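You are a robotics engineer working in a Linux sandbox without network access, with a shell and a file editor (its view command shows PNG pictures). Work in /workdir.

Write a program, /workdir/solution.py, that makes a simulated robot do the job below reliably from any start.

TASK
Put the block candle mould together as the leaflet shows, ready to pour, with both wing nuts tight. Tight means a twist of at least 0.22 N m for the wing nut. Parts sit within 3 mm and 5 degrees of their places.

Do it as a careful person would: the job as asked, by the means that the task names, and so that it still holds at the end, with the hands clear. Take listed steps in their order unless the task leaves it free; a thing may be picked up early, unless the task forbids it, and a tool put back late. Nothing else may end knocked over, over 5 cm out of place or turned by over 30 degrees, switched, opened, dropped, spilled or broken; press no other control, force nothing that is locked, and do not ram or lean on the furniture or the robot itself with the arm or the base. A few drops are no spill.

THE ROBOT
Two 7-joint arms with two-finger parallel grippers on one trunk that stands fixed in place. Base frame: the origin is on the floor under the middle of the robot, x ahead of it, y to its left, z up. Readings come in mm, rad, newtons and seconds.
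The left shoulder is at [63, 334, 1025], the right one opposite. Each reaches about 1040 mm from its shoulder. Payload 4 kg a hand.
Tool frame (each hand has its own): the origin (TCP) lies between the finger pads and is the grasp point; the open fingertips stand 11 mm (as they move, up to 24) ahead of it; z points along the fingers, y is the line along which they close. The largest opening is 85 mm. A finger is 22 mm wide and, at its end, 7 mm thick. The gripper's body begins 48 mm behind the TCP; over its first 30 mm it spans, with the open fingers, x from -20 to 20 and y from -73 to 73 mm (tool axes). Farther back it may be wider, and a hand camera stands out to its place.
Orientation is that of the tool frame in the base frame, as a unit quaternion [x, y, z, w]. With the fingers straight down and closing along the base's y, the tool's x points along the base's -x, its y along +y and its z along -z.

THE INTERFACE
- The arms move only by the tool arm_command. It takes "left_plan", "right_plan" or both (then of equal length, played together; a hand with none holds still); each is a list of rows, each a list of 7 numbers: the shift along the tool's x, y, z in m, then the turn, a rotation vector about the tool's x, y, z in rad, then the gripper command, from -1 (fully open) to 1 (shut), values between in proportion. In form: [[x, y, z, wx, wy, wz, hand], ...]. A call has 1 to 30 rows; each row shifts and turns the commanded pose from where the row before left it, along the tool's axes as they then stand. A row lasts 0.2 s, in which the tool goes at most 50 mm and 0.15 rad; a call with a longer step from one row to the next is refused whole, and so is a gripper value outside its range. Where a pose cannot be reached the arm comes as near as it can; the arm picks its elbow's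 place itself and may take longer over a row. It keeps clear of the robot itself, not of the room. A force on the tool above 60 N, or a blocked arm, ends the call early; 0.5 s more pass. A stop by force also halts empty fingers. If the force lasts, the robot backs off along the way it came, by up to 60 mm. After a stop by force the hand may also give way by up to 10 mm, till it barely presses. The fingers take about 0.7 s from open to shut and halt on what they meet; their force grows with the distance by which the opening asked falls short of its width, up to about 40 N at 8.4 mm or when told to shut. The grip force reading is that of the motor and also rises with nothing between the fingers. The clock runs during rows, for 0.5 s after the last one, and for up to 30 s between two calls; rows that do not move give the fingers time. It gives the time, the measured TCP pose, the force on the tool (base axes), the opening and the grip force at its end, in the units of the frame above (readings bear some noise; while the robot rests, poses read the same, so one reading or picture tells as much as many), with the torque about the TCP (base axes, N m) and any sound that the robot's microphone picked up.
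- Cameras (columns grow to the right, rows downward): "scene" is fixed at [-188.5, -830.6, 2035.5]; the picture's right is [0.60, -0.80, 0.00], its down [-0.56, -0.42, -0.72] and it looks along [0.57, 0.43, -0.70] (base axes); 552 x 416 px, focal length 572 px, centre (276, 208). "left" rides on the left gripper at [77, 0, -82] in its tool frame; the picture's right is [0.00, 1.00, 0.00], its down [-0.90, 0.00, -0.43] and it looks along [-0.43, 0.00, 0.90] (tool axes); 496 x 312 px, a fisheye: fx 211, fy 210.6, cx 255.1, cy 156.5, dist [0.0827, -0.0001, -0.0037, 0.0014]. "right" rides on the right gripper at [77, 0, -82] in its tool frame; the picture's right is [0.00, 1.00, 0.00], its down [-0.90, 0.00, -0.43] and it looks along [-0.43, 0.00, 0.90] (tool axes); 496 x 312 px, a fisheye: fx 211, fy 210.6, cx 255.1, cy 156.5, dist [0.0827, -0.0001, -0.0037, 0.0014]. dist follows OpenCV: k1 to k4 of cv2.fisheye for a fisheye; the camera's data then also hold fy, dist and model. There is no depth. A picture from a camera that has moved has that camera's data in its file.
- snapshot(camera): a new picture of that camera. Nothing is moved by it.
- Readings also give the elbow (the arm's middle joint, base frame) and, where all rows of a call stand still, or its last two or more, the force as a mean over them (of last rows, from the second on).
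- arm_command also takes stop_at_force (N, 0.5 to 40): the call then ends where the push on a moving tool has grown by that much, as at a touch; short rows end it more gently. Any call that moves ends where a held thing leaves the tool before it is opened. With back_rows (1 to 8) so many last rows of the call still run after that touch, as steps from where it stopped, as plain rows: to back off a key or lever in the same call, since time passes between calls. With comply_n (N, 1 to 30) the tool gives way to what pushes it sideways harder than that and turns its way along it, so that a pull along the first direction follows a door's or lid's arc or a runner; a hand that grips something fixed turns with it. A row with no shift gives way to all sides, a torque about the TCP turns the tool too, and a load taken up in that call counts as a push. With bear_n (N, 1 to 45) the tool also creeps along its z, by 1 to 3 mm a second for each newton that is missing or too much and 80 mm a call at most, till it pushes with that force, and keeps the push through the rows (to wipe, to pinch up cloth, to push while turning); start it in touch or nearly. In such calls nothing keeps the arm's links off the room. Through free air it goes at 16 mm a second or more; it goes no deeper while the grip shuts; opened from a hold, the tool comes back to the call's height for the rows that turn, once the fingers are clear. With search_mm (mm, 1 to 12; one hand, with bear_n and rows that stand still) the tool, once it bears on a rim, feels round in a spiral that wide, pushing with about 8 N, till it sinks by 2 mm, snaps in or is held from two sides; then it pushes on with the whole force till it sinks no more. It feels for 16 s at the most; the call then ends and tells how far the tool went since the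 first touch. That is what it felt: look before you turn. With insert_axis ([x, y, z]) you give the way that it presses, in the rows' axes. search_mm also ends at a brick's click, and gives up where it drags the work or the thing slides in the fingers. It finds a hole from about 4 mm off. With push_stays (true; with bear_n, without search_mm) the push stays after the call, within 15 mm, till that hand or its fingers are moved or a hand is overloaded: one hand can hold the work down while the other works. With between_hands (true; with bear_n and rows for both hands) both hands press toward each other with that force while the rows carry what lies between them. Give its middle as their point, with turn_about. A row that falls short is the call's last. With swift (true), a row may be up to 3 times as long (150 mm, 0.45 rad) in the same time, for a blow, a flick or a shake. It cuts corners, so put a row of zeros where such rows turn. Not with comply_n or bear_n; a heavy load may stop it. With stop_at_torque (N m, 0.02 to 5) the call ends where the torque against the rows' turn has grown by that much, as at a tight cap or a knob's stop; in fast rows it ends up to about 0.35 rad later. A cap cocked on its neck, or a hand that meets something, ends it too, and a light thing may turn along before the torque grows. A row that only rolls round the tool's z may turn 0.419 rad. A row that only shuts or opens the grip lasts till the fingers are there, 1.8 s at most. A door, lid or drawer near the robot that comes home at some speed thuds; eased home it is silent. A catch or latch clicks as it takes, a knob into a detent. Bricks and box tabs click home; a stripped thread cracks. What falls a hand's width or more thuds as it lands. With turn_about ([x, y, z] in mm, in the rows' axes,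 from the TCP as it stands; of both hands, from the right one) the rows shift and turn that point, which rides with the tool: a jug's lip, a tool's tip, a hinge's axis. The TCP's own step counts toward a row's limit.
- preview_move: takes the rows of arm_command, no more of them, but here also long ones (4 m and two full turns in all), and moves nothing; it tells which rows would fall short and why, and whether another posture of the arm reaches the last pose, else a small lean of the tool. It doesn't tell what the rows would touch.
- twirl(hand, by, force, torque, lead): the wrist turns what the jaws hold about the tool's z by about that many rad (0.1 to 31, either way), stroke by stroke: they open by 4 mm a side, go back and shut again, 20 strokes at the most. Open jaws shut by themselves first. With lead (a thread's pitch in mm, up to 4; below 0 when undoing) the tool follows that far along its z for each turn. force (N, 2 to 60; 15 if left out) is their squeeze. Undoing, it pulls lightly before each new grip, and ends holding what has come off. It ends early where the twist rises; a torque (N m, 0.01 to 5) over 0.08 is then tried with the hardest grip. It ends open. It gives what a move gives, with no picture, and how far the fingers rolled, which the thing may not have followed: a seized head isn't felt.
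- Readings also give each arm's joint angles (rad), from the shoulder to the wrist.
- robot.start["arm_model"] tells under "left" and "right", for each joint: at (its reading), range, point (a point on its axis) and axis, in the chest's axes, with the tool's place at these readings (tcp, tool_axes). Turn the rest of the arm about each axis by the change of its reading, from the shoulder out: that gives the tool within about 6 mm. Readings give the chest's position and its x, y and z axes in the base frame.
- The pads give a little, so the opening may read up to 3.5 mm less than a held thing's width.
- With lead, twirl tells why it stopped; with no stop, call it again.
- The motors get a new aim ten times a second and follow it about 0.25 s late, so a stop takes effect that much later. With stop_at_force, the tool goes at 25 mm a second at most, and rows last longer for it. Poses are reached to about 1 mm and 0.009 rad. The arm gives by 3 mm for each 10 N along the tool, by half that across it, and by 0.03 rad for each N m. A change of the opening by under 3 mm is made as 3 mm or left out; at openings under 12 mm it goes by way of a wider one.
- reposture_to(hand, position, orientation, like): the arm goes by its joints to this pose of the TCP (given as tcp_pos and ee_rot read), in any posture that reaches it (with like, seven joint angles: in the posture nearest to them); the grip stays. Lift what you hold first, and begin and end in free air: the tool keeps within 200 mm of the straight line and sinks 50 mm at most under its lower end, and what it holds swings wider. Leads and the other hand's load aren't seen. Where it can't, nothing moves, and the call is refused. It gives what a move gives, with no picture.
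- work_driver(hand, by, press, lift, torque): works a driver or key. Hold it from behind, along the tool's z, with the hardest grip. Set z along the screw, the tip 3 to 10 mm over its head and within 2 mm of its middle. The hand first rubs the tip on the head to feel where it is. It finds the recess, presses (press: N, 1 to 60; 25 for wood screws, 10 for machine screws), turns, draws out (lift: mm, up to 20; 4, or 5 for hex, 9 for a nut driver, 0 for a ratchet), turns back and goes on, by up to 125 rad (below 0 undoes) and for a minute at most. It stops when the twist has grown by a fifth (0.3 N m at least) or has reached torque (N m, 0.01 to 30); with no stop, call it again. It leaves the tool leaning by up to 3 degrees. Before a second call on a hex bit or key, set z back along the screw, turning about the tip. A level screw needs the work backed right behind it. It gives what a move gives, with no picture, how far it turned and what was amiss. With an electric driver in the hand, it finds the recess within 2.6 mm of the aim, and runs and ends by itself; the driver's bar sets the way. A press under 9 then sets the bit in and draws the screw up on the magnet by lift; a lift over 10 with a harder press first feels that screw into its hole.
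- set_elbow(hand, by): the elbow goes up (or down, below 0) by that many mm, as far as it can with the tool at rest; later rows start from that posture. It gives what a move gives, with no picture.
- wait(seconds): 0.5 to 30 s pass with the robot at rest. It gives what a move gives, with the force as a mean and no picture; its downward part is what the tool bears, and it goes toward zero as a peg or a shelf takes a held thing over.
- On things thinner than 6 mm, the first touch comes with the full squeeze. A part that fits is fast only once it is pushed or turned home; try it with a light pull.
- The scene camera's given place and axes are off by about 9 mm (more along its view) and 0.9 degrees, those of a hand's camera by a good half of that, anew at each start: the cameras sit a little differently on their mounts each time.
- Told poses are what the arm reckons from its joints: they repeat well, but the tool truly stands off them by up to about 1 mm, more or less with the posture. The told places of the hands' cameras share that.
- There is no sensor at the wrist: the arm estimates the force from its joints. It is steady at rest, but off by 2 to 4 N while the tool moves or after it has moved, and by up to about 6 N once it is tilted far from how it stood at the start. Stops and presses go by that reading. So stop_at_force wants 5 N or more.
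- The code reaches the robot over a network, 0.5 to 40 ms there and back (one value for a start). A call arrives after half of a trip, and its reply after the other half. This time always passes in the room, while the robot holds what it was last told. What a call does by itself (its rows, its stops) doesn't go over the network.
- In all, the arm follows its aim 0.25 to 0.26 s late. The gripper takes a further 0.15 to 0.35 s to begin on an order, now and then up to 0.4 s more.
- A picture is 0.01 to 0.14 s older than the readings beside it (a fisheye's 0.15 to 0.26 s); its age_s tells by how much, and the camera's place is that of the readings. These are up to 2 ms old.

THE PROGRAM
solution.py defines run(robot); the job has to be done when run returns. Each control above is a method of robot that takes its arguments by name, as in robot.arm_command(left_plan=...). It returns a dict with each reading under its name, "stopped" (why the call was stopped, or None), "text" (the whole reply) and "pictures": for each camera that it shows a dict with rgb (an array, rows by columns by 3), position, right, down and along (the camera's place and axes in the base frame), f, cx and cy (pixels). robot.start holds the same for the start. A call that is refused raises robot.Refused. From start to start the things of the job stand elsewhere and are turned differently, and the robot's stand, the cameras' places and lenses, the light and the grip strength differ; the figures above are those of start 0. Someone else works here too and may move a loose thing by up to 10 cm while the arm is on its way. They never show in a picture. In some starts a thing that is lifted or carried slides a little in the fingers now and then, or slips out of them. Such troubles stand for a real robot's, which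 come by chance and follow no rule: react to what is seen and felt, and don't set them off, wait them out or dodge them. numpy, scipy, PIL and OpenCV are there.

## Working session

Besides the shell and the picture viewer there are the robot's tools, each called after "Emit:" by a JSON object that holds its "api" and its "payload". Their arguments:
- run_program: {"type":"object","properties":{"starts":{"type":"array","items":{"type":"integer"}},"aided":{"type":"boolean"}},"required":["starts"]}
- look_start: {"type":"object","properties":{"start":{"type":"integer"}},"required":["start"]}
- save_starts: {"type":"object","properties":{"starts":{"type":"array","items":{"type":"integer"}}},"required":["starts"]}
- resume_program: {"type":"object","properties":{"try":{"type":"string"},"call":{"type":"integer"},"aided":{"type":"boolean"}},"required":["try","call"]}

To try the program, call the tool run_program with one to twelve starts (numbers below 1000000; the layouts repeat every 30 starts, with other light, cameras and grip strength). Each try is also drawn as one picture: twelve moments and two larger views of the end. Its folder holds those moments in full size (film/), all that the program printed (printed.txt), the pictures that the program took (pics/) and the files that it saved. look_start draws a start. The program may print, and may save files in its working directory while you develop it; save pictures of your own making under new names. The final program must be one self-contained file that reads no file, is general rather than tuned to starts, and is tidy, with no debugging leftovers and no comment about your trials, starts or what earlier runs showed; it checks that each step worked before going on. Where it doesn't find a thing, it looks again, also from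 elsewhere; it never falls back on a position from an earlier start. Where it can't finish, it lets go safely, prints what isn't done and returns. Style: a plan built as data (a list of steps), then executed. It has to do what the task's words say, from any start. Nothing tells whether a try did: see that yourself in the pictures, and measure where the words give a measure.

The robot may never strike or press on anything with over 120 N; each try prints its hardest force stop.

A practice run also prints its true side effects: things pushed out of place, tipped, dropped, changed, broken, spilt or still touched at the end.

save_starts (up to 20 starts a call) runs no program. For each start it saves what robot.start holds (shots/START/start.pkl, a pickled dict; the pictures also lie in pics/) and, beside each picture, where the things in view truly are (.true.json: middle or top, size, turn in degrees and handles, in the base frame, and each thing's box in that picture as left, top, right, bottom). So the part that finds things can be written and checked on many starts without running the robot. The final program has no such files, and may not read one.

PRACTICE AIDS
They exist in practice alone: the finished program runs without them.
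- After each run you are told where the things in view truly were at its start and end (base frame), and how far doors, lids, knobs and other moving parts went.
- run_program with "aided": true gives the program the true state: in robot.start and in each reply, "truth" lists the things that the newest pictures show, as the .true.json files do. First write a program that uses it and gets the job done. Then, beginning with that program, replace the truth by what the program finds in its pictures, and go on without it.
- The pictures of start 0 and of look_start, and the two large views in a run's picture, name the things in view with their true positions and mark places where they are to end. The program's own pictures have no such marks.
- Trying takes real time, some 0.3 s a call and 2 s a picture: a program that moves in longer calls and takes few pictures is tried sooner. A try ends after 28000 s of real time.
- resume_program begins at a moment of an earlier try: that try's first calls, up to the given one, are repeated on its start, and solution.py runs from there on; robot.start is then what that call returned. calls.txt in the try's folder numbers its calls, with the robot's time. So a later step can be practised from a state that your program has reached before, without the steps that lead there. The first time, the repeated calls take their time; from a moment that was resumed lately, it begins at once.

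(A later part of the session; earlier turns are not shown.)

```bash
cd /workdir && ls -la . src dev && cat src/a_geometry.py src/b_shapes.py
```

```text
.:
total 48
drwxr-xr-x  9 agent agent 4096 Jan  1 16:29 .
drwxr-xr-x 22 root  root  4096 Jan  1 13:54 ..
drwxr-xr-x  2 agent agent 4096 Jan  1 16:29 dev
drwxr-xr-x  2 agent agent 4096 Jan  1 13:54 pics
drwxr-xr-x 28 agent agent 4096 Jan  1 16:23 runs
drwxr-xr-x 32 agent agent 4096 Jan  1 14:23 shots
-rw-r--r--  1 agent agent 6980 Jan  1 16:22 solution.py
drwxr-xr-x  2 agent agent 4096 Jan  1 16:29 src
drwxr-xr-x  3 agent agent 4096 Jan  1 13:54 start0
drwxr-xr-x  2 agent agent 4096 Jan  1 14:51 view

dev:
total 140
drwxr-xr-x 2 agent agent 4096 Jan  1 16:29 .
drwxr-xr-x 9 agent agent 4096 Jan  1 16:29 ..
-rw-r--r-- 1 agent agent  537 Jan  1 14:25 e1.py
-rw-r--r-- 1 agent agent  753 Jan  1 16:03 e10.py
-rw-r--r-- 1 agent agent  732 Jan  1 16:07 e11.py
-rw-r--r-- 1 agent agent  989 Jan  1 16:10 e12.py
-rw-r--r-- 1 agent agent 1369 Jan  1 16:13 e13.py
-rw-r--r-- 1 agent agent 1268 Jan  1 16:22 e14.py
-rw-r--r-- 1 agent agent 1844 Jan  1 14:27 e2.py
-rw-r--r-- 1 agent agent 2091 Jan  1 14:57 e3.py
-rw-r--r-- 1 agent agent  894 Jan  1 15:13 e4.py
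-rw-r--r-- 1 agent agent  989 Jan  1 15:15 e5.py
-rw-r--r-- 1 agent agent 2012 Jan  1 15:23 e6.py
-rw-r--r-- 1 agent agent 2041 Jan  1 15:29 e7.py
-rw-r--r-- 1 agent agent  607 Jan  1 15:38 e8.py
-rw-r--r-- 1 agent agent  554 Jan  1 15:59 e9.py
-rw-r--r-- 1 agent agent 6133 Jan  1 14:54 fit0.py
-rw-r--r-- 1 agent agent 1043 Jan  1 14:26 kin.py
-rw-r--r-- 1 agent agent 5712 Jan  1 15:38 lib0.py
-rw-r--r-- 1 agent agent 3019 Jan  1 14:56 m1.py
-rw-r--r-- 1 agent agent 3426 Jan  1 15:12 m2.py
-rw-r--r-- 1 agent agent  537 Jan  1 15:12 m3.py
-rw-r--r-- 1 agent agent  587 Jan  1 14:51 meas.py
-rw-r--r-- 1 agent agent 1685 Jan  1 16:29 off.py
-rw-r--r-- 1 agent agent 3570 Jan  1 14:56 par0.pkl
-rw-r--r-- 1 agent agent 3570 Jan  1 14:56 par1.pkl
-rw-r--r-- 1 agent agent 5057 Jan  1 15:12 par2.pkl
-rw-r--r-- 1 agent agent  773 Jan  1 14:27 plot.py
-rw-r--r-- 1 agent agent  389 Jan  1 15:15 show.py
-rw-r--r-- 1 agent agent  522 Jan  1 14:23 summ.py
-rw-r--r-- 1 agent agent  558 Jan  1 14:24 summ2.py
-rw-r--r-- 1 agent agent 1122 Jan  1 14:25 vis.py

src:
total 36
drwxr-xr-x 2 agent agent  4096 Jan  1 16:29 .
drwxr-xr-x 9 agent agent  4096 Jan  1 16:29 ..
-rw-r--r-- 1 agent agent  3268 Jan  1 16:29 a_geometry.py
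-rw-r--r-- 1 agent agent  8979 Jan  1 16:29 b_shapes.py
-rw-r--r-- 1 agent agent 11803 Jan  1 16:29 c_vision.py
"""Put the block candle mould together with the right arm and its hand camera.

Lengths are in mm, angles in degrees, and poses are 4 x 4 matrices.  Every part is
described by a model of its edges and solids.  The models are fitted to the pictures,
both where the parts stand and while they are held, and they also decide which grip
has room.  PLAN, at the end of the file, lists the steps in the leaflet's order.
"""
from dataclasses import dataclass, field, replace
from itertools import product
from typing import Callable, Optional

import cv2
import numpy as np
from scipy.spatial.transform import Rotation

TABLE = 900.0


class Trouble(Exception):
    """A step can't be finished."""


class Slipped(Trouble):
    """The part is no longer in the fingers."""


# ---------------------------------------------------------------------- geometry

def frame(x=0.0, y=0.0, z=0.0, yaw=0.0):
    return twist([x, y, z, 0, 0, yaw])


def twist(six):
    """Pose from a shift and a rotation vector; also takes a list of these."""
    six = np.asarray(six, float)
    pose = np.zeros(six.shape[:-1] + (4, 4))
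    pose[..., :3, :3] = Rotation.from_rotvec(six[..., 3:], degrees=True).as_matrix()
    pose[..., :3, 3] = six[..., :3]
    pose[..., 3, 3] = 1
    return pose


def difference(start, end):
    """Shift and rotation vector that lead from one pose to another, in the first one's axes."""
    step = np.linalg.inv(start) @ end
    return np.r_[step[:3, 3], Rotation.from_matrix(step[:3, :3]).as_rotvec(degrees=True)]


def apply(pose, points):
    return np.asarray(points, float) @ np.swapaxes(pose[..., :3, :3], -1, -2) + pose[..., None, :3, 3]


def raised(pose, height):
    return frame(z=height) @ pose


def heading(pose):
    return np.degrees(np.arctan2(pose[1, 0], pose[0, 0]))


def tilt(pose):
    return np.degrees(np.arccos(np.clip(pose[2, 2], -1, 1)))


def wrapped(angle, period=360):
    return (angle + period / 2) % period - period / 2


def pointing(yaw, lean):
    """Tool with its fingers down, leaning towards the direction yaw, its camera on that side."""
    return frame(yaw=yaw) @ twist([0, 0, 0, 0, -lean, 0]) @ np.diag([1.0, -1.0, -1.0, 1.0])


def box(x0, x1, y0, y1, z0, z1):
    return np.sort(np.array([[x0, y0, z0], [x1, y1, z1]], float), axis=0)


def skin(boxes, spacing):
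    """Points on the faces of some boxes."""
    points = []
    for low, high in boxes:
        axes = [np.linspace(a, b, int(np.ceil((b - a) / spacing)) + 1) for a, b in zip(low, high)]
        grid = np.stack(np.meshgrid(*axes), -1).reshape(-1, 3)
        points.append(grid[((grid == low) | (grid == high)).any(1)])
    return np.vstack(points)


def distance(points, boxes):
    """Least distance between any of the points and any of the boxes."""
    outside = np.maximum(boxes[:, :1] - points, points - boxes[:, 1:]).clip(0)
    return np.sqrt((outside ** 2).sum(2).min())


def screened(points, eye, boxes):
    """Which of the points are hidden from the eye by the boxes."""
    ray = eye - points
    ray[np.abs(ray) < 1e-9] = 1e-9
    a, b = (boxes[:, :1] + 0.15 - points) / ray, (boxes[:, 1:] - 0.15 - points) / ray
    enter, leave = np.minimum(a, b).max(2), np.maximum(a, b).min(2)
    return ((leave > enter.clip(0)) & (enter < 1)).any(0)


# ------------------------------------------------------------------------ shapes
# An edge is a set of rows (x, y, z, and the edge's direction there).  A shape's origin
# is at its foot, and its x runs along the line of the two rods when it is in place.

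def line(*corners, spacing=3.0):
    rows = []
    for a, b in zip(np.array(corners[:-1], float), np.array(corners[1:], float)):
        length = np.linalg.norm(b - a)
        count = int(np.clip(round(length / spacing), 1, 24))
        along = 0.06 + 0.88 * (np.arange(count)[:, None] + 0.5) / count
        rows.append(np.hstack([a + (b - a) * along, np.tile((b - a) / length, (count, 1))]))
    return np.vstack(rows)


def oblong(x, y, z, spacing=3.0):
    return line((x, y, z), (-x, y, z), (-x, -y, z), (x, -y, z), (x, y, z), spacing=spacing)


def bracket(x, y, z):
    return line((0, y, z), (x, y, z), (x, -y, z), (0, -y, z))


def circle(x, radius, z):
    angle = np.linspace(0, 2 * np.pi, int(np.clip(3 * radius, 8, 40)), endpoint=False)
    cos, sin, zero = np.cos(angle), np.sin(angle), 0 * angle
    return np.stack([x + radius * cos, radius * sin, z + zero, -sin, cos, zero], 1)


def walls(x, y, wall, z0, z1, x0=None):
    """The four walls of a ring, or the three of a half that begins at x0."""
    start = -x if x0 is None else x0
    ends = [box(k * x, k * (x - wall), -y, y, z0, z1) for k in ((1, -1) if x0 is None else (1,))]
    return ends + [box(start, x, k * y, k * (y - wall), z0, z1) for k in (1, -1)]


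def column(x, radius, z0, z1):
    wide, narrow = 0.92 * radius, 0.39 * radius
    return [box(x - wide, x + wide, -narrow, narrow, z0, z1), box(x - narrow, x + narrow, -wide, wide, z0, z1),
            box(x - 0.7 * radius, x + 0.7 * radius, -0.7 * radius, 0.7 * radius, z0, z1)]


def red(r, g, b):
    return (r - np.maximum(g, b)) / (r + 25)


def blue(r, g, b):
    return (b - r) / (b + 25)


def yellow(r, g, b):
    return (np.minimum(r, g) - b - 0.7 * np.abs(r - g)) / (g + 25)


def purple(r, g, b):
    return (np.minimum(r, b) - g) / (b + 25)


def pale(r, g, b):
    return np.sqrt(np.minimum(np.minimum(r, g), b) / 255)


def wooden(r, g, b):
    return np.clip((2 * r - b) / 255 - 0.5, 0, 0.6)


def dark(r, g, b):
    return 1 - r / 255


@dataclass
class Shape:
    edges: list              # sharp edges
    solids: list             # boxes that fill it
    paint: Callable          # how strongly a pixel has its colour
    inside: list             # points that show this colour from above ...
    outside: list            # ... and points beside them that don't
    contrast: float          # least difference in paint between the two
    period: float = 180      # it looks the same after this turn; 0 if it is round
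    posts: tuple = ()        # upright cylinders (x, radius, foot, top) that show an outline
    cell: float = 1.5        # step of the search for it

    def __post_init__(self):
        self.edges, self.inside, self.outside = (np.vstack(rows) for rows in (self.edges, self.inside, self.outside))
        self.solids = np.array(self.solids)
        self.skin = skin(self.solids, 6)

    def outline(self, eye):
        """The sharp edges, and the sides of the posts as they are seen from the eye."""
        rows = [self.edges]
        for x, radius, foot, top in self.posts:
            bearing = np.arctan2(eye[1], eye[0] - x)
            spread = np.arccos(min(radius / np.hypot(eye[1], eye[0] - x), 0.99))
            for angle in (bearing - spread, bearing + spread):
                side = x + radius * np.cos(angle), radius * np.sin(angle)
                rows.append(line((*side, foot), (*side, top), spacing=5))
        return np.vstack(rows)


def base_shape():
    rods = (-ROD, ROD)
    return Shape(
        edges=[oblong(85, 55, 15.5, 7), oblong(18.2, 13.2, 32), oblong(19.7, 14.7, 29.6), oblong(19.7, 14.7, 16),
               oblong(4.75, 4.75, 32), *(circle(x, 6, 110) for x in rods)],
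        solids=[box(-85, 85, -55, 55, 0, 15.5), box(-19.7, 19.7, -14.7, 14.7, 0, 29.6),
                box(-18.2, 18.2, -13.2, 13.2, 0, 32),
                *(b for x in rods for b in column(x, 6, 0, 110) + column(x, 3, 110, 133))],
        posts=[p for x in rods for p in ((x, 6, 16, 110), (x, 3, 110, 132))],
        paint=pale, contrast=0.15,
        inside=[oblong(16, 11, 32, 6), *(circle(x, 1.5, 132) for x in rods)],
        outside=[oblong(25, 20, 32, 8), *(circle(x, 9, 132)[::3] for x in rods)])


def seal_shape(squeeze=(1, 1)):
    """The seal is soft, and shrinks along the line on which it is gripped."""
    kx, ky = squeeze
    return Shape(
        edges=[oblong(32 * kx, 27 * ky, z) for z in (0, 11.6)] + [oblong(20.5 * kx, 15.5 * ky, z) for z in (0, 4)],
        solids=walls(32 * kx, 27 * ky, 2.8, 0, 11.6) + walls(32 * kx, 27 * ky, 11.5 * min(squeeze), 0, 4),
        paint=red, contrast=0.15,
        inside=[oblong(29 * kx, 24 * ky, 8, 6), oblong(24 * kx, 19 * ky, 8, 8)],
        outside=[oblong(37 * kx, 32 * ky, 8, 7), oblong(15 * kx, 10 * ky, 8, 6)])


def half_shape():
    edges, solids, foot = [bracket(20.2, 15.2, 0), bracket(20.2, 15.2, 90)], [], 0
    for x, y, top in ((28.5, 23.5, 27.2), (26, 21, 61), (23, 18, 89.5)):
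        edges += [bracket(x, y, foot), bracket(x, y, top)]
        edges += [line((a, k * b, foot), (a, k * b, top), spacing=6)
                  for a, b in ((x, y), (0, y), (0, 15.2)) for k in (1, -1)]
        solids += walls(x, y, y - 15.2, 0, top, x0=0)
        foot = top + 0.9
    return Shape(edges, solids, paint=pale, contrast=0.02, period=360, cell=1.0,
                 inside=[bracket(21.6, 16.6, 90)], outside=[bracket(17.6, 12.6, 90), bracket(25.6, 20.6, 90)[::2]])


def band_shape(x, y, paint):
    return Shape(edges=[oblong(x - k, y - k, z) for k in (0, 4) for z in (0, 14)], solids=walls(x, y, 4, 0, 14),
                 paint=paint, contrast=0.12, inside=[oblong(x - 2, y - 2, 13, 5)],
                 outside=[oblong(x + 6, y + 6, 13, 8), oblong(x - 11, y - 11, 13, 8)])


def bridge_shape():
    return Shape(
        edges=[oblong(72, 12, 10, 4), oblong(72, 12, 0, 6), circle(-ROD, 3.6, 10), circle(ROD, 3.6, 10),
               circle(0, 1.85, 10), circle(POUR, 4.5, 10)],
        solids=[box(-72, 72, -12, 12, 0, 10)], paint=dark, contrast=0.15,
        inside=[oblong(68, 8, 10, 8)], outside=[oblong(78, 18, 10, 8)])


def nut_shape():
    wing = ((5.5, 10), (13, 21), (16, 21), (18, 18), (17.5, 13), (7, 3))
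    return Shape(
        edges=[circle(0, 6.8, 10), circle(0, 3, 10), circle(0, 7, 0),
               *(line(*((k * x, y, z) for x, z in wing)) for k in (1, -1) for y in (1.5, -1.5))],
        solids=column(0, 7, 0, 10) + [box(k * a, k * b, -1.5, 1.5, z0, z1) for k in (1, -1)
                                      for a, b, z0, z1 in ((7, 10, 6, 12), (10, 13, 9, 16.5), (13, 16.5, 12.5, 20.5))],
        posts=[(0, 7, 0, 10)], paint=yellow, contrast=0.04, cell=1.0,
        inside=[circle(0, 5.5, 9), *(line((k * 8, 0, 10), (k * 17, 0, 18), spacing=1.5) for k in (1, -1))],
        outside=[circle(0, 12, 9)[np.abs(circle(0, 12, 9)[:, 1]) > 6]])


def pin_shape():
    return Shape(edges=[circle(0, 5.3, 112.5), circle(0, 5.5, 97), circle(0, 1.3, 0.5)],
                 solids=column(0, 5.5, 97, 112.5) + column(0, 1.4, 0.5, 97), posts=[(0, 5.5, 97, 112), (0, 1.5, 0, 97)],
                 paint=yellow, contrast=0.08, period=0, cell=1.0,
                 inside=[circle(0, 3.5, 110), circle(0, 3.5, 102)], outside=[circle(0, 12, 106)])


def funnel_shape():
    return Shape(edges=[circle(0, 22, 67), circle(0, 22, 57), circle(0, 6, 15), circle(0, 4, 0)],
                 solids=column(0, 22, 57, 67) + column(0, 13, 46, 57) + column(0, 4, 0, 46), posts=[(0, 4, 0, 35)],
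                 paint=purple, contrast=0.1, period=0,
                 inside=[circle(0, 19, 66), circle(0, 10, 66)], outside=[circle(0, 26, 66)])


def rack_shape():
    return Shape(edges=[oblong(100, 100, 8, 8), line((-100, 52, 44), (100, 52, 44), spacing=8),
                        line((-100, 88, 44), (100, 88, 44), spacing=8)],
                 solids=[box(-100, 100, -100, 100, 0, 8), box(-100, 100, 52, 88, 0, 44)],
                 paint=wooden, contrast=0.15, cell=3.0,
                 inside=[oblong(94, 94, 8, 20)], outside=[oblong(108, 108, 8, 20)])


def leaflet_shape():
    def across(x, z):
        return x, 0.51 * z, z
    return Shape(edges=[line(across(-210, 130), across(-210, 2), across(210, 2), across(210, 130), spacing=10)],
                 solids=[box(-212, 212, 0.51 * z - 2, 170, z, z + 15) for z in range(0, 270, 15)],
                 paint=pale, contrast=0.1, period=360, cell=3.0,
                 inside=[line(across(-204, 60), across(-204, 8), across(204, 8), across(204, 60), spacing=25)],
                 outside=[line((-220, 30, 60), (-220, -10, 8), (220, -10, 8), (220, 30, 60), spacing=25)])


ROD = 58.0       # from the middle of the base to each rod
POUR = 13.3      # from the middle of the bridge to the hole for the funnel
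```

```bash
cd /workdir && cat src/c_vision.py && cat dev/off.py
```

```text
# ------------------------------------------------------------------------ vision

CAMERA = frame(77, 0, -82) @ twist([0, 0, 0, 0, -25.5, 0]) @ frame(yaw=90)
CAMERA_PLAY = (6, 6, 6, 0.6, 0.6, 0.6)
ARM_PLAY = 0.35


def fingertip(opening):
    """How far the fingertips stand ahead of the TCP."""
    return np.sqrt(57.5 ** 2 - (opening / 2 - 5.7) ** 2) - 33


def finger_boxes(opening):
    half, tip = opening / 2, fingertip(opening)
    rows = ((11, half, half + 7, tip - 38, tip), (11, half + 7, half + 13.5, tip - 44, tip - 6),
            (19.5, half + 1, half + 33, tip - 57, tip - 44), (19.5, 0, 71, -92, min(tip - 54, -49)),
            (19.5, half / 2, half + 33, -60, tip - 52))
    return np.array([box(-x, x, k * y0, k * y1, z0, z1) for x, y0, y1, z0, z1 in rows for k in (1, -1)])


@dataclass(eq=False)
class Part:
    name: str
    shape: Shape
    levels: tuple = (0,)                   # heights over the table at which it may rest
    pose: Optional[np.ndarray] = None      # in the base frame; in the tool frame while it is held
    held: bool = False
    seated: bool = False


class View:
    """A picture of the hand camera, with the tool's pose and opening when it was taken."""

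    def __init__(self, picture, tool, opening):
        self.lens = {key: picture[key] for key in ("f", "fy", "cx", "cy", "dist")}
        self.image = np.asarray(picture["rgb"], np.float32)
        self.tool, self.fingers = tool, finger_boxes(opening)
        smooth = cv2.GaussianBlur(self.image, (0, 0), 0.7)
        across, down = (cv2.Sobel(smooth, -1, k, 1 - k, scale=1 / 8) for k in (1, 0))
        self.slopes = np.dstack([(across * across).sum(2), 2 * (across * down).sum(2), (down * down).sum(2)])

    def project(self, points):
        """Pixels of points that are given in the camera's frame."""
        lens, radius = self.lens, np.hypot(points[..., 0], points[..., 1]) + 1e-9
        angle = np.arctan2(radius, points[..., 2])
        bent = angle * np.polyval([*lens["dist"][::-1], 1], angle * angle) / radius
        return np.stack([lens["cx"] + lens["f"] * bent * points[..., 0],
                         lens["cy"] + lens["fy"] * bent * points[..., 1]], -1)

    def covers(self, pixels):
        middle = np.array([self.lens["cx"], self.lens["cy"]])
        return ((pixels > 3) & (pixels < np.array(self.image.shape[1::-1]) - 4)).all(-1) & (
            np.linalg.norm(pixels - middle, axis=-1) < 1.05 * self.lens["f"])

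    def normals(self, points, directions):
        along = self.project(points + 0.1 * directions) - self.project(points)
        length = np.linalg.norm(along, axis=-1, keepdims=True) + 1e-12
        return along[..., ::-1] * (-1, 1) / length, length[..., 0] * 10

    def nearest_edges(self, pixels, normals, span):
        """Offset along each normal to the likeliest edge within span pixels, and its strength."""
        steps = np.arange(-span - 1, span + 1.01, 0.25)
        probes = pixels[:, None] + steps[:, None] * normals[:, None]
        profile = sum(sample(self.image, probes + k * normals[:, None, ::-1] * (-1, 1), cv2.INTER_CUBIC)
                      for k in (-1, 0, 1)) / 3
        slope, steps = np.linalg.norm(profile[:, 4:] - profile[:, :-4], axis=2), steps[3:-3]
        before, here, after = slope[:, :-2], slope[:, 1:-1], slope[:, 2:]
        merit = np.sqrt(here) * (here >= before) * (here >= after) * np.exp(-(steps / span) ** 2)
        best = np.arange(len(pixels)), merit.argmax(1)
        bend = np.minimum(before[best] - 2 * here[best] + after[best], -1e-6)
        offset = steps[best[1]] + np.clip(0.125 * (before[best] - after[best]) / bend, -0.2, 0.2)
        return offset, here[best] * (merit[best] > 0)


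def sample(image, pixels, mode=cv2.INTER_LINEAR):
    return cv2.remap(image, pixels.astype(np.float32), None, mode, borderMode=cv2.BORDER_REPLICATE)


class Vision:
    """Finds parts in views, and learns how the camera truly sits on the hand."""

    def __init__(self, parts):
        self.parts, self.mount = parts, CAMERA

    def from_camera(self, view, part, pose):
        return np.linalg.inv(self.mount if part.held else view.tool @ self.mount) @ pose

    def in_sight(self, view, part, pose, points):
        """Which of a part's points are hidden by neither the fingers nor any part."""
        seen = self.from_camera(view, part, pose)
        points = apply(seen, points)
        clear = view.covers(view.project(points))
        screens = [(np.linalg.inv(self.mount), view.fingers), (seen, part.shape.solids)]
        screens += [(self.from_camera(view, other, other.pose), other.shape.solids)
                    for other in self.parts if other is not part and other.pose is not None]
        for place, solids in screens:
            back = np.linalg.inv(place)
            clear &= ~screened(apply(back, points), back[:3, 3], solids)
        return clear

    def visible_edges(self, view, part, pose):
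        """Points on the edges that show in a view, with the edges' normals in the picture."""
        seen = self.from_camera(view, part, pose)
        edges = part.shape.outline(np.linalg.inv(seen)[:3, 3])
        normals, stretch = view.normals(apply(seen, edges[:, :3]), edges[:, 3:] @ seen[:3, :3].T)
        keep = self.in_sight(view, part, pose, edges[:, :3]) & (stretch > 0.15)
        return edges[keep, :3], normals[keep]

    def plan_map(self, views, paint, grid, height):
        """The views' mean paint on a level plane; a view counts most where it looks straight down."""
        points = np.dstack([grid, np.full(grid.shape[:2], height)])
        total, weights = 0, 0
        for view in views:
            camera = view.tool @ self.mount
            seen = apply(np.linalg.inv(camera), points)
            pixels = view.project(seen)
            weight = view.covers(pixels) * ((camera[2, 3] - height) / np.linalg.norm(seen, axis=2)) ** 4 + 1e-9
            colour = paint(*view.image.transpose(2, 0, 1)).clip(0)
            total, weights = total + weight * sample(colour, pixels), weights + weight
        return np.float32(total / np.maximum(weights, 0.01))

    def guesses(self, part, views, area, level, count):
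        """Upright poses within an area (x0, x1, y0, y1) at which the part's colour pattern shows best."""
        shape, cell = part.shape, part.shape.cell
        marks = np.vstack([shape.inside, shape.outside])[:, :3]
        signs = np.r_[[1 / len(shape.inside)] * len(shape.inside), [-1 / len(shape.outside)] * len(shape.outside)]
        radius = np.hypot(*marks.T[:2]).max()
        rim = int(radius / cell) + 2
        rows, columns = int((area[1] - area[0]) / cell), int((area[3] - area[2]) / cell)
        grid = (np.dstack(np.mgrid[-rim:rows + rim, -rim:columns + rim]) * cell + (area[0], area[2]))
        heights = np.round(marks[:, 2] / 4) * 4
        maps = {z: self.plan_map(views, shape.paint, grid, TABLE + level + z) for z in set(heights)}
        yaws = np.arange(0, shape.period or 1, min(8, np.degrees(1.5 * cell / radius)))
        best, best_yaw = np.full((rows, columns), -1, np.float32), np.zeros((rows, columns))
        for yaw in yaws:
            score = np.zeros_like(best)
            shifts = np.round(apply(frame(yaw=yaw), marks)[:, :2] / cell).astype(int) + rim
            for (i, j), z, sign in zip(shifts, heights, signs):
                score = cv2.scaleAdd(maps[z][i:i + rows, j:j + columns], sign, score)
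            best_yaw[score > best] = yaw
            best = np.maximum(best, score)
        found = []
        while len(found) < count and best.max() > shape.contrast:
            i, j = np.unravel_index(best.argmax(), best.shape)
            found.append(frame(area[0] + i * cell, area[2] + j * cell, TABLE + level, best_yaw[i, j]))
            best[max(i - 5, 0):i + 6, max(j - 5, 0):j + 6] = -1
        return found

    def sweep(self, part, views, pose, moves):
        """Of some small moves of the pose, the one that puts the part's edges on the picture's."""
        poses, total = pose @ twist(moves), np.zeros(len(moves))
        for view in views:
            points, normals = self.visible_edges(view, part, pose)
            if len(points):
                slopes = sample(view.slopes, view.project(apply(self.from_camera(view, part, poses), points)))
                x, y = normals.T
                strength = np.sqrt((slopes * np.stack([x * x, x * y, y * y], 1)).sum(2).clip(0))
                total += (strength / (strength + 12)).sum(1)
        return poses[total.argmax()]

    def fit(self, part, views, pose, play, spans=(2.5, 1.5, 1.5), prior=None, calibrate=False):
        """Least-squares fit of the part's edges.  play tells how far each of its six freedoms
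        may be expected to differ from the prior.  To calibrate, the camera's mount is fitted too."""
        prior = pose if prior is None else prior
        spread = np.r_[play, np.multiply(CAMERA_PLAY, calibrate), [ARM_PLAY * (len(views) > 1)] * 3 * len(views)]
        stiffness = 1 / np.maximum(spread, 1e-4) ** 2
        for span in spans:
            rows = [self.misfits(part, view, pose, span, k, len(views)) for k, view in enumerate(views)]
            slopes, errors, trust = (np.concatenate(column) for column in zip(*rows))
            drift = np.r_[difference(prior, pose), difference(CAMERA, self.mount) * calibrate, np.zeros(3 * len(views))]
            step = np.zeros(len(spread))
            for _ in range(8):
                weight = trust / (1 + ((errors - slopes @ step) / (0.25 * span)) ** 2)
                step = np.linalg.solve(slopes.T @ (weight[:, None] * slopes) + np.diag(stiffness),
                                       slopes.T @ (weight * errors) - stiffness * drift)
            pose = pose @ twist(step[:6])
            if calibrate:
                self.mount = self.mount @ twist(step[6:12])
        return pose

    def misfits(self, part, view, pose, span, index, count):
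        """For each edge point: how its pixel moves with the unknowns, how far off it is, and its weight."""
        points, normals = self.visible_edges(view, part, pose)
        slopes = np.zeros((len(points), 12 + 3 * count))
        if not len(points):
            return slopes, np.zeros(0), np.zeros(0)
        seen = self.from_camera(view, part, pose)
        placed = apply(seen, points)
        pixels = view.project(placed)
        errors, strength = view.nearest_edges(pixels, normals, span)
        pull = np.stack([((view.project(placed + 0.01 * e) - pixels) * normals).sum(1) * 100 for e in np.eye(3)], 1)
        own = pull @ seen[:3, :3]
        slopes[:, :12] = np.hstack([own, np.radians(np.cross(points, own)), -pull, np.radians(np.cross(pull, placed))])
        slopes[:, 12 + 3 * index:15 + 3 * index] = pull
        return slopes, errors, np.clip((strength - 4) / 20, 0, 1)

    def match(self, part, views, pose):
        """Share of the part's visible edges that the pictures confirm; 0 if too few are visible."""
        hits = []
        for view in views:
            _, errors, trust = self.misfits(part, view, pose, 1.5, 0, 1)
            hits.extend((np.abs(errors) < 0.8) * np.minimum(2 * trust, 1))
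        return np.mean(hits) if len(hits) >= 12 else 0.0

    def colour(self, part, views, pose):
        """Mean paint on the part less that beside it, as a multiple of the least that is expected."""
        means = []
        for marks in (part.shape.inside, part.shape.outside):
            values = []
            for view in views:
                pixels = view.project(apply(self.from_camera(view, part, pose), marks[:, :3]))
                values.extend(part.shape.paint(*sample(view.image, pixels[None])[0].T).clip(0)[view.covers(pixels)])
            means.append(np.mean(values) if values else 0.0)
        return (means[0] - means[1]) / part.shape.contrast

"""offline access to the program's modules"""
import glob,pickle,sys,types,numpy as np,cv2
np.set_printoptions(suppress=True,precision=2,linewidth=200)
code=''.join(open(f).read() for f in sorted(glob.glob('/workdir/src/[a-y]_*.py')))
S=types.ModuleType('sol');sys.modules['sol']=S;exec(compile(code,'sol','exec'),S.__dict__)
globals().update({k:v for k,v in S.__dict__.items() if not k.startswith('__')})
def loadview(f):
    d=pickle.load(open(f,'rb'));T=np.eye(4);T[:3,:3]=d['R'];T[:3,3]=d['p'];v=View(d['pic'],T,d['w']);v.truth=d.get('truth');v.name=f;v.d=d;return v
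def gam(im,g=.75): return (255*(np.clip(im,0,255)/255.)**g).astype(np.uint8)
def grid(ims,n):
    ims=list(ims)
    while len(ims)%n: ims.append(np.zeros_like(ims[0]))
    return np.vstack([np.hstack(ims[i:i+n]) for i in range(0,len(ims),n)])
def draw(V,v,items,f=4,size=(100,100),centre=None,txt=''):
    """items: (part,pose) pairs"""
    im=gam(cv2.resize(v.image[...,::-1],None,fx=f,fy=f,interpolation=cv2.INTER_CUBIC));c=None
    for k,(part,pose) in enumerate(items):
        P,n=V.visible_edges(v,part,pose);uv=v.project(apply(V.from_camera(v,part,pose),P))
        if c is None: a=v.project(apply(V.from_camera(v,part,pose),part.shape.edges[:,:3]));c=(a.min(0)+a.max(0))/2
        for p in uv: cv2.circle(im,tuple(np.int32(np.round(((p+.5)*f-.5)*16))),18,[(0,255,0),(0,0,255),(255,0,255),(255,255,0)][k%4],-1,cv2.LINE_AA,4)
    if centre is not None: c=centre
    x=int(np.clip(c[0]-size[0]/2,0,496-size[0]));y=int(np.clip(c[1]-size[1]/2,0,312-size[1]))
    im=im[int(y*f):int(y*f)+int(size[1]*f),int(x*f):int(x*f)+int(size[0]*f)].copy();cv2.putText(im,txt,(4,16),0,.5,(0,255,255),1,cv2.LINE_AA);return im
```

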